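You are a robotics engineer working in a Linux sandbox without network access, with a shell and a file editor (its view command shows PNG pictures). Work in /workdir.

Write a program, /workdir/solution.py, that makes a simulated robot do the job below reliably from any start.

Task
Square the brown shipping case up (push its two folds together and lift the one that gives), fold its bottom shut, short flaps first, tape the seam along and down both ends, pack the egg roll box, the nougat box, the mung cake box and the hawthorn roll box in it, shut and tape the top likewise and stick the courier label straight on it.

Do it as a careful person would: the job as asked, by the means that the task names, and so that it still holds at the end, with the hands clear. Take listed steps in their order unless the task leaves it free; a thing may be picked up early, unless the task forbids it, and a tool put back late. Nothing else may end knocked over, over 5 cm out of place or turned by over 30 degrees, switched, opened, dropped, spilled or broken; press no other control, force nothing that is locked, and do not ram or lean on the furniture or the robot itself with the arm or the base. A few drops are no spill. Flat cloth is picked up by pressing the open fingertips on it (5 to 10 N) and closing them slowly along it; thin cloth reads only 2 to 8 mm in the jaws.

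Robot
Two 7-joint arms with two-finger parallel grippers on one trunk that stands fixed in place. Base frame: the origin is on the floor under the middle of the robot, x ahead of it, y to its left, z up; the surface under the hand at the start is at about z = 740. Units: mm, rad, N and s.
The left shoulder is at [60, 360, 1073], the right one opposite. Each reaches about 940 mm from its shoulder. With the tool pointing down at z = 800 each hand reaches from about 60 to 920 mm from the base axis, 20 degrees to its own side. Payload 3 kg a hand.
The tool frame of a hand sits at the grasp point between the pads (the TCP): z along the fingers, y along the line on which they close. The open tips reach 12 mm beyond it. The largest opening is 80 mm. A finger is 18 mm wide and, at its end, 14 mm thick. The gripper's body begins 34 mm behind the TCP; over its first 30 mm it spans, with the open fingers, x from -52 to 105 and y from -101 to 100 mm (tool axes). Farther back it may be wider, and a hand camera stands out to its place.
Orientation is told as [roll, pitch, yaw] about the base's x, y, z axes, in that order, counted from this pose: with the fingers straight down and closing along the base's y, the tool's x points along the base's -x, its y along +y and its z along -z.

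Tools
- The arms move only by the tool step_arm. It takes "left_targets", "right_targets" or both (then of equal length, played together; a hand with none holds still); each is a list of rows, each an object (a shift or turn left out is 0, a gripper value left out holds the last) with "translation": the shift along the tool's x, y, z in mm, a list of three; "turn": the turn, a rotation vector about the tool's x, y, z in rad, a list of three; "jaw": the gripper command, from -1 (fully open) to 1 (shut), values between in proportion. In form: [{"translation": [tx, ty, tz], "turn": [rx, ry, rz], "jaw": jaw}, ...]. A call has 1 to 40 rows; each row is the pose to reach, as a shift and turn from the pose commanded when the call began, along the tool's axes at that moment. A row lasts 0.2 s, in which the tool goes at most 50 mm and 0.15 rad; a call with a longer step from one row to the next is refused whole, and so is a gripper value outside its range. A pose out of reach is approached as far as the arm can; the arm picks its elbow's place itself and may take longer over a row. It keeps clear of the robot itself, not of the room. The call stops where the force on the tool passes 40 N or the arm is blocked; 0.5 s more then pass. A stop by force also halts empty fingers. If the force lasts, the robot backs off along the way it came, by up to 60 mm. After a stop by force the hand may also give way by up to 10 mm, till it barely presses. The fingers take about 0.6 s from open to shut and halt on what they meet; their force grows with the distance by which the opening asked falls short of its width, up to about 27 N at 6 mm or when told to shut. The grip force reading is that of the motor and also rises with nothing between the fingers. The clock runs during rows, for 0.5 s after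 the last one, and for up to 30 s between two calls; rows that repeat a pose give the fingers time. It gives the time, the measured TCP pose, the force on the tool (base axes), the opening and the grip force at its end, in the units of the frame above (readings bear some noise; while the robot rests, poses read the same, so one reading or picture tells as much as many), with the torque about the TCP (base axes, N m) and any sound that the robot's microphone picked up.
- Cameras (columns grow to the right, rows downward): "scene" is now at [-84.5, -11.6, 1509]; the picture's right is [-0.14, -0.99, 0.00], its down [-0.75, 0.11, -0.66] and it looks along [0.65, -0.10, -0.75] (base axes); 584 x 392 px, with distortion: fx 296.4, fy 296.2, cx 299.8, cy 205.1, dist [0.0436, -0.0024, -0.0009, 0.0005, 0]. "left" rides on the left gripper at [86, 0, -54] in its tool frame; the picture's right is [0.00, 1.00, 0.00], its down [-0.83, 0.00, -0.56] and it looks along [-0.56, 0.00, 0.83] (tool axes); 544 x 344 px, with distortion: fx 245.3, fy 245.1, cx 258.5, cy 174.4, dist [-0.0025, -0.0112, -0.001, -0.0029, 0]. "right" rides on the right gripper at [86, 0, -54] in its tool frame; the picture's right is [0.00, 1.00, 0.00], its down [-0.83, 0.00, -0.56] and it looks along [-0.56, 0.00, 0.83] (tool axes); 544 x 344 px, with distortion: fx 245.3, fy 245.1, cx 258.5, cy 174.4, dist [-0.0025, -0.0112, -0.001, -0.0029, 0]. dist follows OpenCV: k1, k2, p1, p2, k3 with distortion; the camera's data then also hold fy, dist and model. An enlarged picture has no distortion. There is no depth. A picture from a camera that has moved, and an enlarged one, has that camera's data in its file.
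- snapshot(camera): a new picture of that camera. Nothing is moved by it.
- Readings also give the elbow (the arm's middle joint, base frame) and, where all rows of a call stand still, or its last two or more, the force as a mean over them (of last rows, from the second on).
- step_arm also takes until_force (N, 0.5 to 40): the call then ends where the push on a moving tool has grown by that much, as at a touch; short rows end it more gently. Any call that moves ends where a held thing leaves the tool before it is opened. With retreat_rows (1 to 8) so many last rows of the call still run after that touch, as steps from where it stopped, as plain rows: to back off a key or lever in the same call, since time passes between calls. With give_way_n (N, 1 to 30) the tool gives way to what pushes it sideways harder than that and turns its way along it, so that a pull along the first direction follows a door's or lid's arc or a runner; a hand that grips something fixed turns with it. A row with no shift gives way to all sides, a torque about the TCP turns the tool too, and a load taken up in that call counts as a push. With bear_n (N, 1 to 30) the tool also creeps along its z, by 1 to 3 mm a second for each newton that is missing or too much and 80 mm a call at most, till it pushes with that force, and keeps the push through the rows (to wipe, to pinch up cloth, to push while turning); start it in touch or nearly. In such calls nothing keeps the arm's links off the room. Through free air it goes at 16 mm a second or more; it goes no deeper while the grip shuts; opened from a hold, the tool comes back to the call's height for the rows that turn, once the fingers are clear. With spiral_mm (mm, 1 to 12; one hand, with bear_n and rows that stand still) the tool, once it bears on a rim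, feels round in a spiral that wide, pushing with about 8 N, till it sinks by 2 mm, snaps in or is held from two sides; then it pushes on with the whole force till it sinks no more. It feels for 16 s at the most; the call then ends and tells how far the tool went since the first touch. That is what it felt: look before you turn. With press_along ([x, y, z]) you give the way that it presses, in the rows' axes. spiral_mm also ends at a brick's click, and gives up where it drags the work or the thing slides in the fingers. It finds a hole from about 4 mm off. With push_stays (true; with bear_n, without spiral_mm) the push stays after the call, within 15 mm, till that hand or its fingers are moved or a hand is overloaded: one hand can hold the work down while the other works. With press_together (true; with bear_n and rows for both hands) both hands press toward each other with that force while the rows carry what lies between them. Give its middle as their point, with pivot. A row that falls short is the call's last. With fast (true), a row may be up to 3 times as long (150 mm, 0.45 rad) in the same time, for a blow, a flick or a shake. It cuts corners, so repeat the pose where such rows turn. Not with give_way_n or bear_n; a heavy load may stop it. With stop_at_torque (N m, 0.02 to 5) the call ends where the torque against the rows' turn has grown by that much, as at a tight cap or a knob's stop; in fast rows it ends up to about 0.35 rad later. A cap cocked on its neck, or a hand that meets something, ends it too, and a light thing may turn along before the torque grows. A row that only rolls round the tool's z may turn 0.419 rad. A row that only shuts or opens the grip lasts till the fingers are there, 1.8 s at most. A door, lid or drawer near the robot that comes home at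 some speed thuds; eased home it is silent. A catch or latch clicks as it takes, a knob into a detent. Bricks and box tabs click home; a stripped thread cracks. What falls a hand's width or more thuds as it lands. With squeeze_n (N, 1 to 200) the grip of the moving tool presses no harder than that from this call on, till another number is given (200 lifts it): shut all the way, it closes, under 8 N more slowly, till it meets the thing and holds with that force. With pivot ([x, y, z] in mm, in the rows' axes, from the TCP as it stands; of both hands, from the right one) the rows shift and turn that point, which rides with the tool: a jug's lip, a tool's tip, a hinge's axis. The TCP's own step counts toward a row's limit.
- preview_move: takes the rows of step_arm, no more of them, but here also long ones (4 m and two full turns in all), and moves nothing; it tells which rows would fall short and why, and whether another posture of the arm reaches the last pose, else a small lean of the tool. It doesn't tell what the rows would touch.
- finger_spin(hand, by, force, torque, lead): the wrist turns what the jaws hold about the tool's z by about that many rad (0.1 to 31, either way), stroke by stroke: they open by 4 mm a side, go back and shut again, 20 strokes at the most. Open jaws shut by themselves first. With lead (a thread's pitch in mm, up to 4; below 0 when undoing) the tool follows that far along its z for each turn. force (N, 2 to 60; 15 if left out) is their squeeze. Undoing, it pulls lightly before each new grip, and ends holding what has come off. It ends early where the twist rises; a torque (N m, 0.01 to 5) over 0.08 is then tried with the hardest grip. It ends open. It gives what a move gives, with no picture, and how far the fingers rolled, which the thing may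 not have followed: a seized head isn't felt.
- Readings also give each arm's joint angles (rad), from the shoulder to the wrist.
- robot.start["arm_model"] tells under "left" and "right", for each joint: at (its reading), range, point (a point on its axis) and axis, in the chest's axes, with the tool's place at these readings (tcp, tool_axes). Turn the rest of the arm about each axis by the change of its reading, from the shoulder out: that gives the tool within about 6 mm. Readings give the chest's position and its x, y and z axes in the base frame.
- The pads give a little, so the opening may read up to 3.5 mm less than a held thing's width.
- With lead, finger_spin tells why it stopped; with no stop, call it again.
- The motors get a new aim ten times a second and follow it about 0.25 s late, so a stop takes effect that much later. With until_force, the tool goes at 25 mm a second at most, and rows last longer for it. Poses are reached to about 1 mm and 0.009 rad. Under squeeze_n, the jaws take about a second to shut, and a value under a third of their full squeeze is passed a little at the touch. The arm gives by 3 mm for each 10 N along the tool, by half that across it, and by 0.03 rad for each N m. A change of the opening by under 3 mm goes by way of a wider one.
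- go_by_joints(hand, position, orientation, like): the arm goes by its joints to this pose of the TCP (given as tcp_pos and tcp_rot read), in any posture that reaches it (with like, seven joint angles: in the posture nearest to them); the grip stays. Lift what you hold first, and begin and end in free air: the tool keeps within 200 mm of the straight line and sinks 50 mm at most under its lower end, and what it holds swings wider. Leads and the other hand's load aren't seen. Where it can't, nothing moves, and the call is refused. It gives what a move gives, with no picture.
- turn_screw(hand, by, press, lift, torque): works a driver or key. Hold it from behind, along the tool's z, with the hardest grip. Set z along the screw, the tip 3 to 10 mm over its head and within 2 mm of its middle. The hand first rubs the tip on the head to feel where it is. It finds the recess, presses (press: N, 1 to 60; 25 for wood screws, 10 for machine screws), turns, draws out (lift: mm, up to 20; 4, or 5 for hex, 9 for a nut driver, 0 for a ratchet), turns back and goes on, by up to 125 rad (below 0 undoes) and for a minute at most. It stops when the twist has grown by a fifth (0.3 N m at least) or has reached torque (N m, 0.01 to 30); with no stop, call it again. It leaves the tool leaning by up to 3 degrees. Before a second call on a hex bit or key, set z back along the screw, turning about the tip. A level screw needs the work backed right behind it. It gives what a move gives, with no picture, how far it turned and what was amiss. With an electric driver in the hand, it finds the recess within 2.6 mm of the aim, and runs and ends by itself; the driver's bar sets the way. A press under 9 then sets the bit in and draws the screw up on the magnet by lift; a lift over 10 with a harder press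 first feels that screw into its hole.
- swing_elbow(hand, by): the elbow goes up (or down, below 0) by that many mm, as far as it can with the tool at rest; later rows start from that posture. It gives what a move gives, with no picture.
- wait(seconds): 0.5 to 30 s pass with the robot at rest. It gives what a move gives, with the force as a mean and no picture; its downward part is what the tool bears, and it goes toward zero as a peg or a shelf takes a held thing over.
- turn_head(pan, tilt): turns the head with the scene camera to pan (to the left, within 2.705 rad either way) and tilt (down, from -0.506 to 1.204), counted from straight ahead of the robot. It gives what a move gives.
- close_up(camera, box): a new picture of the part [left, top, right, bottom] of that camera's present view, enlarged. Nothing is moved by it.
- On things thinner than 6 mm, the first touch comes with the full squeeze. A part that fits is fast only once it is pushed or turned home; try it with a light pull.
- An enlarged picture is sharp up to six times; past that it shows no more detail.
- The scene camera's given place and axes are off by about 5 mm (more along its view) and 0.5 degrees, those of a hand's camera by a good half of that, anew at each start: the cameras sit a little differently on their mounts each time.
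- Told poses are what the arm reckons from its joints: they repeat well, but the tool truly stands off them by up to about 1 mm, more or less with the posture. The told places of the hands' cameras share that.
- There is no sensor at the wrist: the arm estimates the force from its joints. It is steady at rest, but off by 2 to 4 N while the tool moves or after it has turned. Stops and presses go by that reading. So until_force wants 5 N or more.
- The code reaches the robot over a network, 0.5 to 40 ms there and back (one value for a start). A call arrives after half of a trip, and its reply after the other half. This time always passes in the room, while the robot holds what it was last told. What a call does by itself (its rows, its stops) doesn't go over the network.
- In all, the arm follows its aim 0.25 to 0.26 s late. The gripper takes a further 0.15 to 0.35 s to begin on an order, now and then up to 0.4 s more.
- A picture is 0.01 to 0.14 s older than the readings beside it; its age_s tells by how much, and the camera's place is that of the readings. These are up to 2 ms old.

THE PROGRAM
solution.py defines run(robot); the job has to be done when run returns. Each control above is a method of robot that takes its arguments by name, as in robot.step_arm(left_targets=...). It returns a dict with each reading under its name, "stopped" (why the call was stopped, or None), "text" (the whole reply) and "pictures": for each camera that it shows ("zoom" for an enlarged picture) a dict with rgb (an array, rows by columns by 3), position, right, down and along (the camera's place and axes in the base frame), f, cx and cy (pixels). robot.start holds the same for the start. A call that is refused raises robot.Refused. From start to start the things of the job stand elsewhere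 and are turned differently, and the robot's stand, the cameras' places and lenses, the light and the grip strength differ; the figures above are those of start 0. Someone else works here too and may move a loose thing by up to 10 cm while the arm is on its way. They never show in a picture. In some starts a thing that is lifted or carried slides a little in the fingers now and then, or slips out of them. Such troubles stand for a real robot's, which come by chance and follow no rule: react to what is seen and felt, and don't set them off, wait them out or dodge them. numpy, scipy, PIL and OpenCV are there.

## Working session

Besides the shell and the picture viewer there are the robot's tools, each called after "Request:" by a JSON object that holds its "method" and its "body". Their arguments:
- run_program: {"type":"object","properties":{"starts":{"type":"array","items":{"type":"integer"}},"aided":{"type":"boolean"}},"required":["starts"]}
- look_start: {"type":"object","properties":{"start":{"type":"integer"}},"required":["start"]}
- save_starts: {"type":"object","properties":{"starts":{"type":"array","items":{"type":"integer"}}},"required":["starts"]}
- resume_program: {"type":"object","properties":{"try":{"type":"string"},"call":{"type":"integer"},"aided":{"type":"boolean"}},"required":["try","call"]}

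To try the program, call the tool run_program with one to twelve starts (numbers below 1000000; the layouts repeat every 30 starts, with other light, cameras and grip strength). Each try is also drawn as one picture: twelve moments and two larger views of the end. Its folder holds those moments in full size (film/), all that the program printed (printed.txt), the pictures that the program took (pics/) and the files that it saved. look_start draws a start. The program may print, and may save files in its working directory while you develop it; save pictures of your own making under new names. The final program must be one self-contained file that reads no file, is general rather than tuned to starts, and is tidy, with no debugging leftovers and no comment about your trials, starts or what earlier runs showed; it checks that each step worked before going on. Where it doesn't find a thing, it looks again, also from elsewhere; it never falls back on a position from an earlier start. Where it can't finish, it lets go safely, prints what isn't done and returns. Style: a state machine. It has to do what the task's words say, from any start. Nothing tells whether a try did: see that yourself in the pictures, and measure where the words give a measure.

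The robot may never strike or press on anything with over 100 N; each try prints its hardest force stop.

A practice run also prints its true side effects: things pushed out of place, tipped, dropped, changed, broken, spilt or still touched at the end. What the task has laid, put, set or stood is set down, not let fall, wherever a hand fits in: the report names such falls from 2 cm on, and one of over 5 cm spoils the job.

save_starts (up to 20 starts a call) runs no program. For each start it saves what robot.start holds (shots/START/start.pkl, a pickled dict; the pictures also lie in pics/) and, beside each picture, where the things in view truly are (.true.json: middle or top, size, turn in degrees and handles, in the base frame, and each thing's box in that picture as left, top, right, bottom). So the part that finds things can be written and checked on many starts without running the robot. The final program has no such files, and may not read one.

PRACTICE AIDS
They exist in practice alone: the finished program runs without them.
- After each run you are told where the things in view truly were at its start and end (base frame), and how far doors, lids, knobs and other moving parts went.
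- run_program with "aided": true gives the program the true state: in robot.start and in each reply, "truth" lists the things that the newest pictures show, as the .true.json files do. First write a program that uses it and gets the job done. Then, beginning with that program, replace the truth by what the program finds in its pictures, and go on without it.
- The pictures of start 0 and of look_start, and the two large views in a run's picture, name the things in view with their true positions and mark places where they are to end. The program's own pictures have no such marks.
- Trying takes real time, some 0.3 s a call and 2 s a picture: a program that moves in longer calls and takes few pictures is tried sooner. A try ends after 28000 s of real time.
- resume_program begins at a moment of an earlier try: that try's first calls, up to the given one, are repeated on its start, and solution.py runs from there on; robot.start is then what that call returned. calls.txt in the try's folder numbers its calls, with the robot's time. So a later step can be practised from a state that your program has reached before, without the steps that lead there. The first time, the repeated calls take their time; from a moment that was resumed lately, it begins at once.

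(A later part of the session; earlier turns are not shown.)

Request:
{"method": "run_program", "body": {"starts": [67,97,50,51,53,54,55,56,57,58,73,122]}}

```text
start 67: the program ran to its end; ended at 1441 s after 739 calls; force stops 0; side effects: none; picture: runs/086_start67/film.png
truly, at the start (base frame, mm): brown shipping case middle [496.0, -237.0, 742.0], turned -54.0 degrees; egg roll box middle [513.0, 72.0, 767.0], turned 149.0 degrees; brown shipping case inside top [460.0, -263.0, 818.0], turned -54.0 degrees; nougat box middle [560.0, 141.0, 763.0], turned 144.0 degrees; mung cake box middle [415.0, 138.0, 765.0], turned 143.0 degrees; hawthorn roll box middle [462.0, 207.0, 766.0], turned 148.0 degrees; courier label middle [689.0, -215.0, 815.0], turned -82.0 degrees; green order tray middle [488.0, 140.0, 746.0], turned 56.0 degrees; brown shipping case left top flap middle [545.0, -159.0, 748.0], turned to 0.0 degrees (shut 90.0, open 0.0); brown shipping case back wall middle [584.0, -359.0, 751.0], turned to 178.0 degrees (shut 90.0, open 0.0); brown shipping case back top flap middle [656.0, -307.0, 751.0], turned to 0.0 degrees (shut 90.0, open 0.0); brown shipping case back bottom flap middle [511.0, -411.0, 751.0], turned to 0.0 degrees (shut 90.0, open 0.0); brown shipping case front top flap middle [568.0, -185.0, 742.0], turned to 0.0 degrees (shut 90.0, open 0.0); brown shipping case left wall middle [476.0, -209.0, 748.0], turned to 2.0 degrees (shut 90.0, open 0.0); label feeder middle [727.0, -210.0, 777.0], turned -82.0 degrees; brown shipping case front bottom flap middle [424.0, -289.0, 742.0], turned to 0.0 degrees (shut 90.0, open 0.0)
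truly, at the end (base frame, mm): brown shipping case middle [457.0, -137.0, 792.0], turned -92.0 degrees; courier label middle [705.0, -215.0, 815.0], turned -82.0 degrees; red tape gun middle [505.0, -588.0, 769.0], turned 0.0 degrees; brown shipping case right top flap middle [376.0, -211.0, 839.0], turned to 89.7 degrees (shut 90.0, open 0.0); brown shipping case right wall middle [376.0, -249.0, 792.0], turned to 87.6 degrees (shut 90.0, open 0.0); green order tray middle [488.0, 140.0, 746.0], turned 56.0 degrees; brown shipping case front top flap middle [419.0, -136.0, 843.0], turned to 90.0 degrees (shut 90.0, open 0.0); brown shipping case back top flap middle [341.0, -139.0, 843.0], turned to 89.7 degrees (shut 90.0, open 0.0); brown shipping case back wall middle [303.0, -138.0, 792.0], turned to 92.4 degrees (shut 90.0, open 0.0); brown shipping case left wall middle [384.0, -26.0, 792.0], turned to 87.6 degrees (shut 90.0, open 0.0)
truly, parts that move: brown shipping case left top flap turns from 90 (shut) to 0 (open) degrees: 0 at the start, -59.2 to 102.7 on the way, 89.7 at the end; brown shipping case back wall turns from 90 (shut) to 0 (open) degrees: 178 at the start, 45.7 to 178 on the way, 92.4 at the end; brown shipping case back top flap turns from 90 (shut) to 0 (open) degrees: 0 at the start, -87.9 to 90.3 on the way, 89.7 at the end; brown shipping case back bottom flap turns from 90 (shut) to 0 (open) degrees: 0 at the start, -63.8 to 90.4 on the way, 90 at the end; brown shipping case front top flap turns from 90 (shut) to 0 (open) degrees: 0 at the start, -87.1 to 90.4 on the way, 90 at the end; brown shipping case left wall turns from 90 (shut) to 0 (open) degrees: 2 at the start, 2 to 134.3 on the way, 87.6 at the end; brown shipping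 case front bottom flap turns from 90 (shut) to 0 (open) degrees: 0 at the start, -62.8 to 90.3 on the way, 90 at the end; brown shipping case left bottom flap turns from 90 (shut) to 0 (open) degrees: 0 at the start, 0 to 117.4 on the way, 89.7 at the end
Setback while packing the boxes: a move was cut short (stopped in row 9 (left hand): the held thing left the tool; the commanded pose is now the measured one).
Setback while sticking the label on: the label is not on the case.
Setback while sticking the label on: the label is not on the case.
Setback while sticking the label on: the label is not on the case.
Setback while sticking the label on: the label is not on the case.
Setback while sticking the label on: the label is not on the case.
Setback while sticking the label on: the label is not on the case.
Not done: sticking the label on.

start 97: the program ran to its end; ended at 1043 s after 502 calls; force stops 0; side effects: none; picture: runs/086_start97/film.png
truly, at the start (base frame, mm): brown shipping case middle [496.0, -237.0, 742.0], turned -54.0 degrees; egg roll box middle [513.0, 72.0, 767.0], turned 149.0 degrees; brown shipping case inside top [460.0, -263.0, 818.0], turned -54.0 degrees; nougat box middle [560.0, 141.0, 763.0], turned 144.0 degrees; mung cake box middle [415.0, 138.0, 765.0], turned 143.0 degrees; hawthorn roll box middle [462.0, 207.0, 766.0], turned 148.0 degrees; courier label middle [689.0, -215.0, 815.0], turned -82.0 degrees; brown shipping case left bottom flap middle [407.0, -258.0, 748.0], turned to 0.0 degrees (shut 90.0, open 0.0); brown shipping case front bottom flap middle [424.0, -289.0, 742.0], turned to 0.0 degrees (shut 90.0, open 0.0); brown shipping case left wall middle [476.0, -209.0, 748.0], turned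 to 2.0 degrees (shut 90.0, open 0.0); brown shipping case back bottom flap middle [511.0, -411.0, 751.0], turned to 0.0 degrees (shut 90.0, open 0.0); brown shipping case back wall middle [584.0, -359.0, 751.0], turned to 178.0 degrees (shut 90.0, open 0.0); green order tray middle [488.0, 140.0, 746.0], turned 56.0 degrees; brown shipping case left top flap middle [545.0, -159.0, 748.0], turned to 0.0 degrees (shut 90.0, open 0.0); brown shipping case front top flap middle [568.0, -185.0, 742.0], turned to 0.0 degrees (shut 90.0, open 0.0); brown shipping case back top flap middle [656.0, -307.0, 751.0], turned to 0.0 degrees (shut 90.0, open 0.0)
truly, at the end (base frame, mm): brown shipping case middle [458.0, -147.0, 792.0], turned -91.0 degrees; courier label middle [420.0, -148.0, 845.0], turned -1.0 degrees; red tape gun middle [505.0, -592.0, 769.0], turned -1.0 degrees; brown shipping case right top flap middle [379.0, -223.0, 839.0], turned to 89.7 degrees (shut 90.0, open 0.0); brown shipping case right wall middle [380.0, -261.0, 792.0], turned to 87.5 degrees (shut 90.0, open 0.0); green order tray middle [488.0, 140.0, 746.0], turned 56.0 degrees; brown shipping case front top flap middle [420.0, -147.0, 843.0], turned to 90.0 degrees (shut 90.0, open 0.0); brown shipping case back top flap middle [342.0, -152.0, 843.0], turned to 89.8 degrees (shut 90.0, open 0.0); brown shipping case back wall middle [304.0, -151.0, 792.0], turned to 92.4 degrees (shut 90.0, open 0.0)
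truly, parts that move: brown shipping case left bottom flap turns from 90 (shut) to 0 (open) degrees: 0 at the start, 0 to 117.7 on the way, 89.7 at the end; brown shipping case front bottom flap turns from 90 (shut) to 0 (open) degrees: 0 at the start, -64.2 to 90.3 on the way, 90 at the end; brown shipping case left wall turns from 90 (shut) to 0 (open) degrees: 2 at the start, 2 to 134.2 on the way, 87.5 at the end; brown shipping case back bottom flap turns from 90 (shut) to 0 (open) degrees: 0 at the start, -64.1 to 90.4 on the way, 90 at the end; brown shipping case back wall turns from 90 (shut) to 0 (open) degrees: 178 at the start, 45.8 to 178 on the way, 92.4 at the end; brown shipping case left top flap turns from 90 (shut) to 0 (open) degrees: 0 at the start, -65.5 to 102.6 on the way, 89.7 at the end; brown shipping case front top flap turns from 90 (shut) to 0 (open) degrees: 0 at the start, -87.4 to 90.4 on the way, 90 at the end; brown shipping case back top flap turns from 90 (shut) to 0 (open) degrees: 0 at the start, -87.8 to 90.2 on the way, 89.8 at the end

start 50: the program ran to its end; ended at 969 s after 470 calls; force stops 0; side effects: none; picture: runs/086_start50/film.png
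truly, at the start (base frame, mm): brown shipping case middle [454.0, -58.0, 742.0], turned -75.0 degrees; egg roll box middle [367.0, 268.0, 767.0], turned 56.0 degrees; brown shipping case inside top [411.0, -69.0, 818.0], turned -75.0 degrees; nougat box middle [434.0, 218.0, 763.0], turned 51.0 degrees; mung cake box middle [438.0, 363.0, 765.0], turned 50.0 degrees; hawthorn roll box middle [505.0, 312.0, 766.0], turned 55.0 degrees; courier label middle [658.0, 16.0, 815.0], turned -110.0 degrees; green order tray middle [436.0, 290.0, 746.0], turned -37.0 degrees; brown shipping case back top flap middle [580.0, -178.0, 751.0], turned to 0.0 degrees (shut 90.0, open 0.0); brown shipping case back wall middle [494.0, -202.0, 751.0], turned to 178.0 degrees (shut 90.0, open 0.0); brown shipping case front top flap middle [540.0, -34.0, 742.0], turned to 0.0 degrees (shut 90.0, open 0.0); brown shipping case back bottom flap middle [409.0, -226.0, 751.0], turned to 0.0 degrees (shut 90.0, open 0.0); brown shipping case left top flap middle [527.0, -1.0, 748.0], turned to 0.0 degrees (shut 90.0, open 0.0); brown shipping case left wall middle [445.0, -24.0, 748.0], turned to 2.0 degrees (shut 90.0, open 0.0); label feeder middle [694.0, 3.0, 777.0], turned -110.0 degrees; brown shipping case front bottom flap middle [369.0, -81.0, 742.0], turned to 0.0 degrees (shut 90.0, open 0.0)
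truly, at the end (base frame, mm): brown shipping case middle [455.0, -143.0, 792.0], turned -90.0 degrees; courier label middle [416.0, -140.0, 845.0], turned 0.0 degrees; red tape gun middle [495.0, -421.0, 769.0], turned 18.0 degrees; green order tray middle [436.0, 290.0, 746.0], turned -37.0 degrees; brown shipping case right top flap middle [376.0, -220.0, 839.0], turned to 89.7 degrees (shut 90.0, open 0.0); brown shipping case right wall middle [377.0, -258.0, 792.0], turned to 87.5 degrees (shut 90.0, open 0.0); brown shipping case front top flap middle [416.0, -143.0, 843.0], turned to 89.9 degrees (shut 90.0, open 0.0); brown shipping case back top flap middle [339.0, -149.0, 843.0], turned to 89.7 degrees (shut 90.0, open 0.0); brown shipping case back wall middle [301.0, -149.0, 792.0], turned to 92.5 degrees (shut 90.0, open 0.0); shipping case leaflet middle [811.0, -368.0, 873.0], turned -94.0 degrees
truly, parts that move: brown shipping case back top flap turns from 90 (shut) to 0 (open) degrees: 0 at the start, -87.3 to 90.2 on the way, 89.7 at the end; brown shipping case back wall turns from 90 (shut) to 0 (open) degrees: 178 at the start, 45.7 to 178 on the way, 92.5 at the end; brown shipping case front top flap turns from 90 (shut) to 0 (open) degrees: 0 at the start, -87.4 to 90.4 on the way, 89.9 at the end; brown shipping case back bottom flap turns from 90 (shut) to 0 (open) degrees: 0 at the start, -63.7 to 90.4 on the way, 90 at the end; brown shipping case left top flap turns from 90 (shut) to 0 (open) degrees: 0 at the start, -60.3 to 102.6 on the way, 89.7 at the end; brown shipping case left wall turns from 90 (shut) to 0 (open) degrees: 2 at the start, 2 to 134.3 on the way, 87.5 at the end; brown shipping case front bottom flap turns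 from 90 (shut) to 0 (open) degrees: 0 at the start, -63.5 to 90.3 on the way, 90 at the end; brown shipping case left bottom flap turns from 90 (shut) to 0 (open) degrees: 0 at the start, 0 to 116 on the way, 89.7 at the end

start 51: the program ran to its end; ended at 1032 s after 507 calls; force stops 0; side effects: none; picture: runs/086_start51/film.png
truly, at the start (base frame, mm): brown shipping case middle [492.0, -144.0, 742.0], turned -82.0 degrees; egg roll box middle [502.0, 196.0, 767.0], turned -25.0 degrees; brown shipping case inside top [448.0, -151.0, 818.0], turned -82.0 degrees; nougat box middle [463.0, 122.0, 763.0], turned -30.0 degrees; mung cake box middle [606.0, 140.0, 765.0], turned -31.0 degrees; hawthorn roll box middle [567.0, 66.0, 766.0], turned -26.0 degrees; courier label middle [724.0, -107.0, 815.0], turned -90.0 degrees; green order tray middle [534.0, 131.0, 746.0], turned -118.0 degrees; brown shipping case back wall middle [512.0, -293.0, 751.0], turned to 178.0 degrees (shut 90.0, open 0.0); brown shipping case back bottom flap middle [425.0, -305.0, 751.0], turned to 0.0 degrees (shut 90.0, open 0.0); brown shipping case back top flap middle [600.0, -280.0, 751.0], turned to 0.0 degrees (shut 90.0, open 0.0); red tape gun middle [495.0, -481.0, 769.0], turned 7.0 degrees; brown shipping case left top flap middle [571.0, -98.0, 748.0], turned to 0.0 degrees (shut 90.0, open 0.0); brown shipping case left wall middle [487.0, -110.0, 748.0], turned to 2.0 degrees (shut 90.0, open 0.0); brown shipping case front bottom flap middle [404.0, -157.0, 742.0], turned to 0.0 degrees (shut 90.0, open 0.0); brown shipping case left bottom flap middle [403.0, -121.0, 748.0], turned to 0.0 degrees (shut 90.0, open 0.0)
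truly, at the end (base frame, mm): brown shipping case middle [455.0, -143.0, 792.0], turned -91.0 degrees; courier label middle [416.0, -142.0, 845.0], turned 0.0 degrees; red tape gun middle [493.0, -482.0, 769.0], turned 8.0 degrees; brown shipping case right top flap middle [376.0, -219.0, 839.0], turned to 89.7 degrees (shut 90.0, open 0.0); brown shipping case right wall middle [376.0, -257.0, 792.0], turned to 87.5 degrees (shut 90.0, open 0.0); green order tray middle [534.0, 131.0, 746.0], turned -118.0 degrees; brown shipping case front top flap middle [417.0, -143.0, 843.0], turned to 89.9 degrees (shut 90.0, open 0.0); brown shipping case back top flap middle [339.0, -148.0, 843.0], turned to 89.7 degrees (shut 90.0, open 0.0); brown shipping case back wall middle [301.0, -148.0, 792.0], turned to 92.5 degrees (shut 90.0, open 0.0); brown shipping case left wall middle [379.0, -34.0, 792.0], turned to 87.5 degrees (shut 90.0, open 0.0)
truly, parts that move: brown shipping case back wall turns from 90 (shut) to 0 (open) degrees: 178 at the start, 45.5 to 178 on the way, 92.5 at the end; brown shipping case back bottom flap turns from 90 (shut) to 0 (open) degrees: 0 at the start, -62.9 to 90.5 on the way, 90 at the end; brown shipping case back top flap turns from 90 (shut) to 0 (open) degrees: 0 at the start, -87.5 to 90.1 on the way, 89.7 at the end; brown shipping case left top flap turns from 90 (shut) to 0 (open) degrees: 0 at the start, -60 to 102.6 on the way, 89.7 at the end; brown shipping case left wall turns from 90 (shut) to 0 (open) degrees: 2 at the start, 2 to 134.5 on the way, 87.5 at the end; brown shipping case front bottom flap turns from 90 (shut) to 0 (open) degrees: 0 at the start, -63 to 90.3 on the way, 90 at the end; brown shipping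 case left bottom flap turns from 90 (shut) to 0 (open) degrees: 0 at the start, 0 to 116 on the way, 89.7 at the end; brown shipping case front top flap turns from 90 (shut) to 0 (open) degrees: 0 at the start, -87.5 to 90.4 on the way, 89.9 at the end

start 53: the program ran to its end; ended at 992 s after 475 calls; force stops 0; side effects: none; picture: runs/086_start53/film.png
truly, at the start (base frame, mm): brown shipping case middle [535.0, -139.0, 742.0], turned -94.0 degrees; egg roll box middle [626.0, 189.0, 767.0], turned -102.0 degrees; brown shipping case inside top [490.0, -135.0, 818.0], turned -94.0 degrees; nougat box middle [545.0, 211.0, 763.0], turned -107.0 degrees; mung cake box middle [595.0, 75.0, 765.0], turned -108.0 degrees; hawthorn roll box middle [514.0, 97.0, 766.0], turned -103.0 degrees; courier label middle [689.0, -171.0, 815.0], turned -89.0 degrees; brown shipping case back wall middle [524.0, -288.0, 751.0], turned to 178.0 degrees (shut 90.0, open 0.0); brown shipping case back top flap middle [613.0, -295.0, 751.0], turned to 0.0 degrees (shut 90.0, open 0.0); brown shipping case back bottom flap middle [435.0, -282.0, 751.0], turned to 0.0 degrees (shut 90.0, open 0.0); green order tray middle [570.0, 143.0, 746.0], turned 165.0 degrees; brown shipping case front top flap middle [624.0, -145.0, 742.0], turned to 0.0 degrees (shut 90.0, open 0.0); brown shipping case front bottom flap middle [446.0, -132.0, 742.0], turned to 0.0 degrees (shut 90.0, open 0.0); label feeder middle [727.0, -170.0, 777.0], turned -89.0 degrees; brown shipping case left wall middle [537.0, -104.0, 748.0], turned to 2.0 degrees (shut 90.0, open 0.0); brown shipping case left top flap middle [622.0, -110.0, 748.0], turned to 0.0 degrees (shut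 90.0, open 0.0)
truly, at the end (base frame, mm): brown shipping case middle [454.0, -146.0, 792.0], turned -90.0 degrees; courier label middle [416.0, -146.0, 845.0], turned 0.0 degrees; brown shipping case right top flap middle [376.0, -223.0, 839.0], turned to 89.7 degrees (shut 90.0, open 0.0); brown shipping case right wall middle [377.0, -261.0, 792.0], turned to 87.5 degrees (shut 90.0, open 0.0); red tape gun middle [560.0, -605.0, 769.0], turned -9.0 degrees; green order tray middle [570.0, 143.0, 746.0], turned 165.0 degrees; brown shipping case front top flap middle [416.0, -146.0, 843.0], turned to 90.0 degrees (shut 90.0, open 0.0); brown shipping case back top flap middle [339.0, -152.0, 843.0], turned to 89.9 degrees (shut 90.0, open 0.0); brown shipping case back wall middle [300.0, -152.0, 792.0], turned to 92.5 degrees (shut 90.0, open 0.0)
truly, parts that move: brown shipping case back wall turns from 90 (shut) to 0 (open) degrees: 178 at the start, 45.6 to 178 on the way, 92.5 at the end; brown shipping case back top flap turns from 90 (shut) to 0 (open) degrees: 0 at the start, -87.5 to 90.2 on the way, 89.9 at the end; brown shipping case back bottom flap turns from 90 (shut) to 0 (open) degrees: 0 at the start, -64.2 to 90.4 on the way, 90 at the end; brown shipping case front top flap turns from 90 (shut) to 0 (open) degrees: 0 at the start, -87.4 to 90.4 on the way, 90 at the end; brown shipping case front bottom flap turns from 90 (shut) to 0 (open) degrees: 0 at the start, -63.2 to 90.3 on the way, 90 at the end; brown shipping case left wall turns from 90 (shut) to 0 (open) degrees: 2 at the start, 2 to 134.4 on the way, 87.5 at the end; brown shipping case left top flap turns from 90 (shut) to 0 (open) degrees: 0 at the start, -64 to 102.7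 on the way, 89.7 at the end; brown shipping case right bottom flap turns from 90 (shut) to 0 (open) degrees: -0 at the start, -0 to 116.7 on the way, 89.7 at the end

start 54: the program ran to its end; ended at 968 s after 473 calls; force stops 0; side effects: none; picture: runs/086_start54/film.png
truly, at the start (base frame, mm): brown shipping case middle [499.0, -24.0, 742.0], turned -77.0 degrees; egg roll box middle [537.0, 199.0, 767.0], turned 85.0 degrees; brown shipping case inside top [456.0, -34.0, 818.0], turned -77.0 degrees; nougat box middle [620.0, 188.0, 763.0], turned 80.0 degrees; mung cake box middle [553.0, 316.0, 765.0], turned 79.0 degrees; hawthorn roll box middle [636.0, 305.0, 766.0], turned 84.0 degrees; courier label middle [794.0, -19.0, 815.0], turned -73.0 degrees; brown shipping case back wall middle [533.0, -170.0, 751.0], turned to 178.0 degrees (shut 90.0, open 0.0); brown shipping case back bottom flap middle [446.0, -190.0, 751.0], turned to 0.0 degrees (shut 90.0, open 0.0); brown shipping case back top flap middle [619.0, -150.0, 751.0], turned to 0.0 degrees (shut 90.0, open 0.0); brown shipping case left wall middle [492.0, 10.0, 748.0], turned to 2.0 degrees (shut 90.0, open 0.0); brown shipping case front bottom flap middle [413.0, -44.0, 742.0], turned to 0.0 degrees (shut 90.0, open 0.0); brown shipping case front top flap middle [586.0, -4.0, 742.0], turned to 0.0 degrees (shut 90.0, open 0.0); green order tray middle [587.0, 252.0, 746.0], turned -8.0 degrees; brown shipping case left bottom flap middle [409.0, -9.0, 748.0], turned to 0.0 degrees (shut 90.0, open 0.0); brown shipping case left top flap middle [574.0, 29.0, 748.0], turned to 0.0 degrees (shut 90.0, open 0.0)
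truly, at the end (base frame, mm): brown shipping case middle [495.0, -147.0, 792.0], turned -91.0 degrees; courier label middle [456.0, -145.0, 845.0], turned -1.0 degrees; red tape gun middle [575.0, -473.0, 769.0], turned 12.0 degrees; brown shipping case right top flap middle [416.0, -222.0, 839.0], turned to 89.7 degrees (shut 90.0, open 0.0); brown shipping case right wall middle [416.0, -260.0, 792.0], turned to 87.5 degrees (shut 90.0, open 0.0); green order tray middle [587.0, 252.0, 746.0], turned -8.0 degrees; brown shipping case back top flap middle [380.0, -151.0, 843.0], turned to 89.7 degrees (shut 90.0, open 0.0); brown shipping case front top flap middle [457.0, -146.0, 843.0], turned to 89.9 degrees (shut 90.0, open 0.0); brown shipping case back wall middle [341.0, -150.0, 792.0], turned to 92.5 degrees (shut 90.0, open 0.0)
truly, parts that move: brown shipping case back wall turns from 90 (shut) to 0 (open) degrees: 178 at the start, 45.4 to 178 on the way, 92.5 at the end; brown shipping case back bottom flap turns from 90 (shut) to 0 (open) degrees: 0 at the start, -63.2 to 90.4 on the way, 90 at the end; brown shipping case back top flap turns from 90 (shut) to 0 (open) degrees: 0 at the start, -87.9 to 90.3 on the way, 89.7 at the end; brown shipping case left wall turns from 90 (shut) to 0 (open) degrees: 2 at the start, 2 to 134.6 on the way, 87.5 at the end; brown shipping case front bottom flap turns from 90 (shut) to 0 (open) degrees: 0 at the start, -63.4 to 90.3 on the way, 90 at the end; brown shipping case front top flap turns from 90 (shut) to 0 (open) degrees: 0 at the start, -87.3 to 90.4 on the way, 89.9 at the end; brown shipping case left bottom flap turns from 90 (shut) to 0 (open) degrees: 0 at the start, 0 to 118.7 on the way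, 89.7 at the end; brown shipping case left top flap turns from 90 (shut) to 0 (open) degrees: 0 at the start, -62.2 to 102.6 on the way, 89.7 at the end

start 55: the program ran to its end; ended at 971 s after 479 calls; force stops 0; side effects: none; picture: runs/086_start55/film.png
truly, at the start (base frame, mm): brown shipping case middle [478.0, -220.0, 742.0], turned -90.0 degrees; egg roll box middle [744.0, 83.0, 767.0], turned -172.0 degrees; brown shipping case inside top [434.0, -220.0, 818.0], turned -90.0 degrees; nougat box middle [737.0, 166.0, 763.0], turned -177.0 degrees; mung cake box middle [627.0, 72.0, 765.0], turned -178.0 degrees; hawthorn roll box middle [619.0, 156.0, 766.0], turned -173.0 degrees; courier label middle [695.0, -172.0, 815.0], turned -84.0 degrees; brown shipping case back wall middle [478.0, -370.0, 751.0], turned to 178.0 degrees (shut 90.0, open 0.0); brown shipping case back top flap middle [567.0, -370.0, 751.0], turned to 0.0 degrees (shut 90.0, open 0.0); green order tray middle [682.0, 119.0, 746.0], turned 95.0 degrees; brown shipping case back bottom flap middle [389.0, -370.0, 751.0], turned to 0.0 degrees (shut 90.0, open 0.0); red tape gun middle [531.0, -576.0, 769.0], turned -5.0 degrees; brown shipping case front top flap middle [567.0, -220.0, 742.0], turned to 0.0 degrees (shut 90.0, open 0.0); brown shipping case left wall middle [479.0, -185.0, 748.0], turned to 2.0 degrees (shut 90.0, open 0.0); brown shipping case left top flap middle [564.0, -185.0, 748.0], turned to 0.0 degrees (shut 90.0, open 0.0); brown shipping case front bottom flap middle [390.0, -220.0, 742.0], turned to 0.0 degrees (shut 90.0, open 0.0)
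truly, at the end (base frame, mm): brown shipping case middle [456.0, -147.0, 792.0], turned -91.0 degrees; courier label middle [416.0, -146.0, 845.0], turned -1.0 degrees; red tape gun middle [532.0, -576.0, 769.0], turned -5.0 degrees; brown shipping case right top flap middle [377.0, -222.0, 839.0], turned to 89.7 degrees (shut 90.0, open 0.0); brown shipping case right wall middle [378.0, -260.0, 792.0], turned to 87.7 degrees (shut 90.0, open 0.0); brown shipping case front top flap middle [418.0, -146.0, 843.0], turned to 90.0 degrees (shut 90.0, open 0.0); brown shipping case back top flap middle [340.0, -151.0, 843.0], turned to 89.7 degrees (shut 90.0, open 0.0); brown shipping case back wall middle [302.0, -150.0, 792.0], turned to 92.3 degrees (shut 90.0, open 0.0)
truly, parts that move: brown shipping case back wall turns from 90 (shut) to 0 (open) degrees: 178 at the start, 45.6 to 178 on the way, 92.3 at the end; brown shipping case back top flap turns from 90 (shut) to 0 (open) degrees: 0 at the start, -87.4 to 90.1 on the way, 89.7 at the end; brown shipping case back bottom flap turns from 90 (shut) to 0 (open) degrees: 0 at the start, -63.2 to 90.4 on the way, 90 at the end; brown shipping case front top flap turns from 90 (shut) to 0 (open) degrees: 0 at the start, -87.5 to 90.4 on the way, 90 at the end; brown shipping case left wall turns from 90 (shut) to 0 (open) degrees: 2 at the start, 2 to 134.4 on the way, 87.7 at the end; brown shipping case left top flap turns from 90 (shut) to 0 (open) degrees: 0 at the start, -63 to 102.6 on the way, 89.7 at the end; brown shipping case front bottom flap turns from 90 (shut) to 0 (open) degrees: 0 at the start, -63.7 to 90.3 on the way, 90 at the end; brown shipping case left bottom flap turns from 90 (shut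) to 0 (open) degrees: 0 at the start, 0 to 115 on the way, 89.7 at the end

start 56: the program ran to its end; ended at 1022 s after 487 calls; force stops 0; side effects: none; picture: runs/086_start56/film.png
truly, at the start (base frame, mm): brown shipping case middle [555.0, -45.0, 742.0], turned -137.0 degrees; egg roll box middle [723.0, 357.0, 767.0], turned -109.0 degrees; brown shipping case inside top [525.0, -13.0, 818.0], turned -137.0 degrees; nougat box middle [645.0, 388.0, 763.0], turned -114.0 degrees; mung cake box middle [679.0, 248.0, 765.0], turned -115.0 degrees; hawthorn roll box middle [601.0, 279.0, 766.0], turned -110.0 degrees; courier label middle [758.0, -16.0, 815.0], turned -86.0 degrees; brown shipping case back top flap middle [508.0, -213.0, 751.0], turned to 0.0 degrees (shut 90.0, open 0.0); brown shipping case front top flap middle [616.0, -110.0, 742.0], turned to 0.0 degrees (shut 90.0, open 0.0); brown shipping case left top flap middle [639.0, -83.0, 748.0], turned to 0.0 degrees (shut 90.0, open 0.0); brown shipping case back wall middle [447.0, -148.0, 751.0], turned to 178.0 degrees (shut 90.0, open 0.0); brown shipping case left wall middle [581.0, -21.0, 748.0], turned to 2.0 degrees (shut 90.0, open 0.0); brown shipping case back bottom flap middle [385.0, -84.0, 751.0], turned to 0.0 degrees (shut 90.0, open 0.0); red tape gun middle [559.0, -421.0, 769.0], turned 22.0 degrees; brown shipping case front bottom flap middle [494.0, 19.0, 742.0], turned to 0.0 degrees (shut 90.0, open 0.0); brown shipping case left bottom flap middle [522.0, 41.0, 748.0], turned to 0.0 degrees (shut 90.0, open 0.0)
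truly, at the end (base frame, mm): brown shipping case middle [456.0, -144.0, 792.0], turned -90.0 degrees; courier label middle [418.0, -136.0, 845.0], turned 0.0 degrees; red tape gun middle [563.0, -423.0, 769.0], turned 21.0 degrees; brown shipping case right top flap middle [377.0, -220.0, 839.0], turned to 89.7 degrees (shut 90.0, open 0.0); brown shipping case right wall middle [379.0, -258.0, 792.0], turned to 87.5 degrees (shut 90.0, open 0.0); green order tray middle [662.0, 318.0, 746.0], turned 158.0 degrees; brown shipping case front top flap middle [418.0, -143.0, 843.0], turned to 89.9 degrees (shut 90.0, open 0.0); brown shipping case back top flap middle [341.0, -149.0, 843.0], turned to 89.7 degrees (shut 90.0, open 0.0); brown shipping case back wall middle [302.0, -149.0, 792.0], turned to 92.5 degrees (shut 90.0, open 0.0)
truly, parts that move: brown shipping case back top flap turns from 90 (shut) to 0 (open) degrees: 0 at the start, -87.7 to 90 on the way, 89.7 at the end; brown shipping case front top flap turns from 90 (shut) to 0 (open) degrees: 0 at the start, -87.9 to 90.4 on the way, 89.9 at the end; brown shipping case left top flap turns from 90 (shut) to 0 (open) degrees: 0 at the start, -57.6 to 102.6 on the way, 89.7 at the end; brown shipping case back wall turns from 90 (shut) to 0 (open) degrees: 178 at the start, 45.6 to 178 on the way, 92.5 at the end; brown shipping case left wall turns from 90 (shut) to 0 (open) degrees: 2 at the start, 2 to 134.4 on the way, 87.5 at the end; brown shipping case back bottom flap turns from 90 (shut) to 0 (open) degrees: 0 at the start, -64.1 to 90.4 on the way, 90 at the end; brown shipping case front bottom flap turns from 90 (shut) to 0 (open) degrees: 0 at the start, -64.1 to 90.3 on the way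, 90 at the end; brown shipping case left bottom flap turns from 90 (shut) to 0 (open) degrees: 0 at the start, 0 to 117.3 on the way, 89.7 at the end

start 57: the program ran to its end; ended at 943 s after 464 calls; force stops 0; side effects: none; picture: runs/086_start57/film.png
truly, at the start (base frame, mm): brown shipping case middle [498.0, -154.0, 742.0], turned -92.0 degrees; egg roll box middle [670.0, 58.0, 767.0], turned 132.0 degrees; brown shipping case inside top [454.0, -153.0, 818.0], turned -92.0 degrees; nougat box middle [735.0, 111.0, 763.0], turned 127.0 degrees; mung cake box middle [595.0, 149.0, 765.0], turned 126.0 degrees; hawthorn roll box middle [660.0, 203.0, 766.0], turned 131.0 degrees; courier label middle [665.0, -118.0, 815.0], turned -85.0 degrees; brown shipping case back wall middle [493.0, -304.0, 751.0], turned to 178.0 degrees (shut 90.0, open 0.0); brown shipping case back top flap middle [582.0, -307.0, 751.0], turned to 0.0 degrees (shut 90.0, open 0.0); brown shipping case left wall middle [499.0, -119.0, 748.0], turned to 2.0 degrees (shut 90.0, open 0.0); green order tray middle [665.0, 130.0, 746.0], turned 39.0 degrees; brown shipping case front top flap middle [587.0, -157.0, 742.0], turned to 0.0 degrees (shut 90.0, open 0.0); brown shipping case left top flap middle [584.0, -122.0, 748.0], turned to 0.0 degrees (shut 90.0, open 0.0); brown shipping case back bottom flap middle [405.0, -301.0, 751.0], turned to 0.0 degrees (shut 90.0, open 0.0); brown shipping case front bottom flap middle [409.0, -151.0, 742.0], turned to 0.0 degrees (shut 90.0, open 0.0); brown shipping case left bottom flap middle [415.0, -116.0, 748.0], turned to 0.0 degrees (shut 90.0, open 0.0)
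truly, at the end (base frame, mm): brown shipping case middle [454.0, -145.0, 792.0], turned -90.0 degrees; courier label middle [417.0, -144.0, 845.0], turned 0.0 degrees; red tape gun middle [447.0, -585.0, 769.0], turned 5.0 degrees; brown shipping case right top flap middle [376.0, -222.0, 839.0], turned to 89.7 degrees (shut 90.0, open 0.0); brown shipping case right wall middle [377.0, -260.0, 792.0], turned to 87.5 degrees (shut 90.0, open 0.0); brown shipping case front top flap middle [416.0, -145.0, 843.0], turned to 90.0 degrees (shut 90.0, open 0.0); brown shipping case back top flap middle [339.0, -151.0, 843.0], turned to 89.8 degrees (shut 90.0, open 0.0); shipping case leaflet middle [805.0, -452.0, 873.0], turned -106.0 degrees; brown shipping case back wall middle [301.0, -151.0, 792.0], turned to 92.5 degrees (shut 90.0, open 0.0); green order tray middle [665.0, 130.0, 746.0], turned 39.0 degrees
truly, parts that move: brown shipping case back wall turns from 90 (shut) to 0 (open) degrees: 178 at the start, 45.7 to 178 on the way, 92.5 at the end; brown shipping case back top flap turns from 90 (shut) to 0 (open) degrees: 0 at the start, -87.2 to 90.2 on the way, 89.8 at the end; brown shipping case left wall turns from 90 (shut) to 0 (open) degrees: 2 at the start, 2 to 134.3 on the way, 87.5 at the end; brown shipping case front top flap turns from 90 (shut) to 0 (open) degrees: 0 at the start, -87.5 to 90.4 on the way, 90 at the end; brown shipping case left top flap turns from 90 (shut) to 0 (open) degrees: 0 at the start, -64.6 to 102.6 on the way, 89.7 at the end; brown shipping case back bottom flap turns from 90 (shut) to 0 (open) degrees: 0 at the start, -63.5 to 90.4 on the way, 90 at the end; brown shipping case front bottom flap turns from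 90 (shut) to 0 (open) degrees: 0 at the start, -63.4 to 90.2 on the way, 90 at the end; brown shipping case left bottom flap turns from 90 (shut) to 0 (open) degrees: 0 at the start, 0 to 117 on the way, 89.7 at the end

start 58: the program ran to its end; ended at 995 s after 477 calls; force stops 0; side effects: none; picture: runs/086_start58/film.png
truly, at the start (base frame, mm): brown shipping case middle [457.0, -74.0, 742.0], turned -93.0 degrees; egg roll box middle [525.0, 154.0, 767.0], turned 164.0 degrees; brown shipping case inside top [413.0, -72.0, 818.0], turned -93.0 degrees; nougat box middle [553.0, 233.0, 763.0], turned 159.0 degrees; mung cake box middle [414.0, 193.0, 765.0], turned 158.0 degrees; hawthorn roll box middle [442.0, 272.0, 766.0], turned 163.0 degrees; courier label middle [739.0, -62.0, 815.0], turned -77.0 degrees; brown shipping case back top flap middle [539.0, -228.0, 751.0], turned to 0.0 degrees (shut 90.0, open 0.0); shipping case leaflet middle [859.0, -393.0, 873.0], turned -74.0 degrees; red tape gun middle [531.0, -465.0, 769.0], turned -12.0 degrees; brown shipping case back wall middle [450.0, -224.0, 751.0], turned to 178.0 degrees (shut 90.0, open 0.0); green order tray middle [483.0, 213.0, 746.0], turned 71.0 degrees; brown shipping case front top flap middle [546.0, -78.0, 742.0], turned to 0.0 degrees (shut 90.0, open 0.0); label feeder middle [776.0, -53.0, 777.0], turned -77.0 degrees; brown shipping case left top flap middle [544.0, -43.0, 748.0], turned to 0.0 degrees (shut 90.0, open 0.0); brown shipping case back bottom flap middle [362.0, -220.0, 751.0], turned to 0.0 degrees (shut 90.0, open 0.0)
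truly, at the end (base frame, mm): brown shipping case middle [456.0, -148.0, 792.0], turned -92.0 degrees; courier label middle [416.0, -147.0, 845.0], turned -2.0 degrees; red tape gun middle [534.0, -467.0, 769.0], turned -12.0 degrees; green order tray middle [483.0, 213.0, 746.0], turned 71.0 degrees; brown shipping case right top flap middle [376.0, -222.0, 839.0], turned to 89.7 degrees (shut 90.0, open 0.0); brown shipping case right wall middle [377.0, -261.0, 792.0], turned to 87.5 degrees (shut 90.0, open 0.0); brown shipping case front top flap middle [418.0, -147.0, 843.0], turned to 90.0 degrees (shut 90.0, open 0.0); brown shipping case back top flap middle [341.0, -151.0, 843.0], turned to 89.9 degrees (shut 90.0, open 0.0); brown shipping case back wall middle [303.0, -150.0, 792.0], turned to 92.5 degrees (shut 90.0, open 0.0)
truly, parts that move: brown shipping case back top flap turns from 90 (shut) to 0 (open) degrees: 0 at the start, -86.8 to 90.3 on the way, 89.9 at the end; brown shipping case back wall turns from 90 (shut) to 0 (open) degrees: 178 at the start, 45.7 to 178 on the way, 92.5 at the end; brown shipping case front top flap turns from 90 (shut) to 0 (open) degrees: 0 at the start, -86.7 to 90.4 on the way, 90 at the end; brown shipping case left top flap turns from 90 (shut) to 0 (open) degrees: 0 at the start, -64.3 to 102.6 on the way, 89.7 at the end; brown shipping case back bottom flap turns from 90 (shut) to 0 (open) degrees: 0 at the start, -63 to 90.4 on the way, 90 at the end; brown shipping case front bottom flap turns from 90 (shut) to 0 (open) degrees: 0 at the start, -62.9 to 90.3 on the way, 90 at the end; brown shipping case right top flap turns from 90 (shut) to 0 (open) degrees: -0 at the start, -60.5 to 106.9 on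 the way, 89.7 at the end; brown shipping case right wall turns from 90 (shut) to 0 (open) degrees: 2 at the start, 2 to 91 on the way, 87.5 at the end

start 73: the program ran to its end; ended at 965 s after 470 calls; force stops 0; side effects: none; picture: runs/086_start73/film.png
truly, at the start (base frame, mm): brown shipping case middle [463.0, -182.0, 742.0], turned -99.0 degrees; egg roll box middle [628.0, 230.0, 767.0], turned 127.0 degrees; brown shipping case inside top [419.0, -175.0, 818.0], turned -99.0 degrees; nougat box middle [698.0, 277.0, 763.0], turned 122.0 degrees; mung cake box middle [563.0, 328.0, 765.0], turned 121.0 degrees; hawthorn roll box middle [632.0, 375.0, 766.0], turned 126.0 degrees; courier label middle [713.0, -46.0, 815.0], turned -95.0 degrees; brown shipping case left top flap middle [553.0, -160.0, 748.0], turned to 0.0 degrees (shut 90.0, open 0.0); brown shipping case front top flap middle [551.0, -196.0, 742.0], turned to 0.0 degrees (shut 90.0, open 0.0); brown shipping case left wall middle [469.0, -147.0, 748.0], turned to 2.0 degrees (shut 90.0, open 0.0); brown shipping case back top flap middle [528.0, -344.0, 751.0], turned to 0.0 degrees (shut 90.0, open 0.0); brown shipping case back wall middle [440.0, -330.0, 751.0], turned to 178.0 degrees (shut 90.0, open 0.0); brown shipping case left bottom flap middle [385.0, -134.0, 748.0], turned to 0.0 degrees (shut 90.0, open 0.0); brown shipping case front bottom flap middle [376.0, -168.0, 742.0], turned to 0.0 degrees (shut 90.0, open 0.0); brown shipping case back bottom flap middle [352.0, -316.0, 751.0], turned to 0.0 degrees (shut 90.0, open 0.0); green order tray middle [630.0, 303.0, 746.0], turned 34.0 degrees
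truly, at the end (base frame, mm): brown shipping case middle [454.0, -145.0, 792.0], turned -90.0 degrees; courier label middle [415.0, -145.0, 845.0], turned -1.0 degrees; red tape gun middle [436.0, -503.0, 769.0], turned -10.0 degrees; brown shipping case right top flap middle [375.0, -221.0, 839.0], turned to 89.8 degrees (shut 90.0, open 0.0); brown shipping case right wall middle [376.0, -259.0, 792.0], turned to 87.5 degrees (shut 90.0, open 0.0); green order tray middle [630.0, 303.0, 746.0], turned 34.0 degrees; brown shipping case front top flap middle [416.0, -145.0, 843.0], turned to 90.1 degrees (shut 90.0, open 0.0); brown shipping case back top flap middle [339.0, -150.0, 843.0], turned to 89.9 degrees (shut 90.0, open 0.0); brown shipping case back wall middle [301.0, -150.0, 792.0], turned to 92.5 degrees (shut 90.0, open 0.0); shipping case leaflet middle [803.0, -383.0, 873.0], turned -90.0 degrees
truly, parts that move: brown shipping case left top flap turns from 90 (shut) to 0 (open) degrees: 0 at the start, -65.4 to 102.6 on the way, 89.7 at the end; brown shipping case front top flap turns from 90 (shut) to 0 (open) degrees: 0 at the start, -87.9 to 90.4 on the way, 90.1 at the end; brown shipping case left wall turns from 90 (shut) to 0 (open) degrees: 2 at the start, 2 to 134.4 on the way, 87.5 at the end; brown shipping case back top flap turns from 90 (shut) to 0 (open) degrees: 0 at the start, -87.9 to 90.3 on the way, 89.9 at the end; brown shipping case back wall turns from 90 (shut) to 0 (open) degrees: 178 at the start, 45.6 to 178 on the way, 92.5 at the end; brown shipping case left bottom flap turns from 90 (shut) to 0 (open) degrees: 0 at the start, 0 to 119.5 on the way, 89.7 at the end; brown shipping case front bottom flap turns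 from 90 (shut) to 0 (open) degrees: 0 at the start, -63.8 to 90.3 on the way, 90 at the end; brown shipping case back bottom flap turns from 90 (shut) to 0 (open) degrees: 0 at the start, -64 to 90.4 on the way, 90 at the end

start 122: the program ran to its end; ended at 1050 s after 530 calls; force stops 0; side effects: none; picture: runs/086_start122/film.png
truly, at the start (base frame, mm): brown shipping case middle [479.0, -204.0, 742.0], turned -105.0 degrees; egg roll box middle [758.0, 6.0, 767.0], turned 149.0 degrees; brown shipping case inside top [436.0, -193.0, 818.0], turned -105.0 degrees; nougat box middle [805.0, 75.0, 763.0], turned 144.0 degrees; mung cake box middle [660.0, 72.0, 765.0], turned 143.0 degrees; hawthorn roll box middle [708.0, 141.0, 766.0], turned 148.0 degrees; courier label middle [756.0, -147.0, 815.0], turned -98.0 degrees; brown shipping case back top flap middle [525.0, -373.0, 751.0], turned to 0.0 degrees (shut 90.0, open 0.0); brown shipping case front top flap middle [565.0, -228.0, 742.0], turned to 0.0 degrees (shut 90.0, open 0.0); brown shipping case left top flap middle [570.0, -193.0, 748.0], turned to 0.0 degrees (shut 90.0, open 0.0); brown shipping case back wall middle [439.0, -349.0, 751.0], turned to 178.0 degrees (shut 90.0, open 0.0); brown shipping case left wall middle [488.0, -171.0, 748.0], turned to 2.0 degrees (shut 90.0, open 0.0); red tape gun middle [550.0, -521.0, 769.0], turned 6.0 degrees; green order tray middle [733.0, 74.0, 746.0], turned 56.0 degrees; brown shipping case back bottom flap middle [353.0, -325.0, 751.0], turned to 0.0 degrees (shut 90.0, open 0.0); brown shipping case front bottom flap middle [393.0, -181.0, 742.0], turned to 0.0 degrees (shut 90.0, open 0.0)
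truly, at the end (base frame, mm): brown shipping case middle [455.0, -144.0, 792.0], turned -90.0 degrees; courier label middle [418.0, -143.0, 845.0], turned -1.0 degrees; red tape gun middle [547.0, -522.0, 769.0], turned 6.0 degrees; brown shipping case right top flap middle [376.0, -220.0, 839.0], turned to 89.7 degrees (shut 90.0, open 0.0); brown shipping case right wall middle [378.0, -258.0, 792.0], turned to 87.5 degrees (shut 90.0, open 0.0); brown shipping case front top flap middle [417.0, -143.0, 843.0], turned to 90.0 degrees (shut 90.0, open 0.0); brown shipping case back top flap middle [340.0, -149.0, 843.0], turned to 89.8 degrees (shut 90.0, open 0.0); brown shipping case back wall middle [302.0, -149.0, 792.0], turned to 92.5 degrees (shut 90.0, open 0.0)
truly, parts that move: brown shipping case back top flap turns from 90 (shut) to 0 (open) degrees: 0 at the start, -86.9 to 90.2 on the way, 89.8 at the end; brown shipping case front top flap turns from 90 (shut) to 0 (open) degrees: 0 at the start, -87.2 to 90.4 on the way, 90 at the end; brown shipping case left top flap turns from 90 (shut) to 0 (open) degrees: 0 at the start, -64.3 to 102.6 on the way, 89.7 at the end; brown shipping case back wall turns from 90 (shut) to 0 (open) degrees: 178 at the start, 45.6 to 178 on the way, 92.5 at the end; brown shipping case left wall turns from 90 (shut) to 0 (open) degrees: 2 at the start, 2 to 134.4 on the way, 87.5 at the end; brown shipping case back bottom flap turns from 90 (shut) to 0 (open) degrees: 0 at the start, -63.8 to 90.4 on the way, 90 at the end; brown shipping case front bottom flap turns from 90 (shut) to 0 (open) degrees: 0 at the start, -63.2 to 90.3 on the way, 90 at the end; brown shipping case left bottom flap turns from 90 (shut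) to 0 (open) degrees: 0 at the start, 0 to 116.4 on the way, 89.7 at the end
```

```bash
cd /workdir
python3 dev/chk.py 086; ls /tmp/chk*.png; ls runs/086_start67/pics/*.png | xargs -n1 basename | tail -75 | tr '\n' ' '; grep -n "" runs/086_start67/calls.txt | sed -n 465,570p | cut -d: -f2 | tr '\n' ';'
```

```text
/tmp/chk0.png
/tmp/chk1.png
/tmp/chk2.png
552_right.png 556_right.png 559_zoom.png 560_zoom.png 562_right.png 563_right.png 565_right.png 567_right.png 572_zoom.png 582_zoom.png 584_right.png 588_right.png 595_zoom.png 596_zoom.png 598_right.png 602_right.png 605_zoom.png 606_zoom.png 608_right.png 609_right.png 611_right.png 613_right.png 619_zoom.png 628_zoom.png 630_right.png 634_right.png 641_zoom.png 642_zoom.png 644_right.png 648_right.png 651_zoom.png 652_zoom.png 655_right.png 656_right.png 658_right.png 660_right.png 665_zoom.png 674_zoom.png 676_right.png 680_right.png 688_zoom.png 689_zoom.png 691_right.png 695_right.png 698_zoom.png 699_zoom.png 701_right.png 702_right.png 704_right.png 706_right.png 711_zoom.png 721_zoom.png 723_right.png 727_right.png 734_zoom.png 735_zoom.png 737_right.png 741_right.png 744_zoom.png 745_zoom.png 747_right.png 748_right.png 750_right.png 752_right.png 757_zoom.png 767_zoom.png 769_right.png 773_right.png 780_zoom.png 783_right.png 785_right.png 789_right.png 791_right.png 794_right.png 801_zoom.png 465 950.6 s step_arm;466 950.7 s snapshot;467 951.5 s step_arm;468 953.2 s step_arm;469 958.7 s step_arm;470 963.1 s step_arm;471 963.1 s close_up;472 967.6 s step_arm;473 972.7 s step_arm;474 976.6 s step_arm;475 983.4 s step_arm;476 985.1 s step_arm;477 990.5 s step_arm;478 991.6 s step_arm;479 993.4 s go_by_joints;480 993.4 s close_up;481 995.6 s step_arm;482 995.6 s snapshot;483 998.0 s step_arm;484 998.7 s go_by_joints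;485 1001.5 s step_arm;486 1001.5 s snapshot;487 1004.5 s step_arm;488 1005.2 s go_by_joints;489 1006.2 s step_arm;490 1007.0 s go_by_joints;491 1007.9 s step_arm;492 1008.6 s go_by_joints;493 1008.6 s close_up;494 1008.9 s close_up;495 1011.1 s step_arm;496 1011.1 s snapshot;497 1013.5 s step_arm;498 1014.2 s go_by_joints;499 1017.1 s step_arm;500 1017.1 s snapshot;501 1020.0 s step_arm;502 1020.8 s go_by_joints;503 1020.9 s close_up;504 1021.1 s close_up;505 1024.3 s step_arm;506 1024.3 s snapshot;507 1024.3 s snapshot;508 1029.0 s step_arm;509 1029.0 s snapshot;510 1030.8 s step_arm;511 1030.8 s snapshot;512 1031.8 s step_arm;513 1033.6 s step_arm;514 1039.1 s step_arm;515 1043.4 s step_arm;516 1043.4 s close_up;517 1048.0 s step_arm;518 1053.2 s step_arm;519 1057.1 s step_arm;520 1064.7 s step_arm;521 1066.4 s step_arm;522 1071.5 s step_arm;523 1072.6 s step_arm;524 1074.4 s go_by_joints;525 1074.4 s close_up;526 1076.7 s step_arm;527 1076.7 s snapshot;528 1079.2 s step_arm;529 1080.0 s go_by_joints;530 1082.8 s step_arm;531 1082.8 s snapshot;532 1085.8 s step_arm;533 1086.5 s go_by_joints;534 1087.5 s step_arm;535 1088.3 s go_by_joints;536 1089.2 s step_arm;537 1089.9 s go_by_joints;538 1090.0 s close_up;539 1090.4 s close_up;540 1092.8 s step_arm;541 1092.8 s snapshot;542 1095.3 s step_arm;543 1096.1 s go_by_joints;544 1098.9 s step_arm;545 1098.9 s snapshot;546 1102.0 s step_arm;547 1102.8 s go_by_joints;548 1102.9 s close_up;549 1103.1 s close_up;550 1106.3 s step_arm;551 1106.3 s snapshot;552 1106.4 s snapshot;553 1111.0 s step_arm;554 1111.0 s snapshot;555 1112.0 s step_arm;556 1112.0 s snapshot;557 1112.9 s step_arm;558 1114.6 s step_arm;559 1120.2 s step_arm;560 1124.5 s step_arm;561 1124.5 s close_up;562 1129.0 s step_arm;563 1134.2 s step_arm;564 1138.1 s step_arm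;565 1145.7 s step_arm;566 1147.4 s step_arm;567 1152.5 s step_arm;568 1153.6 s step_arm;569 1155.5 s go_by_joints;570 1155.5 s close_up;
```

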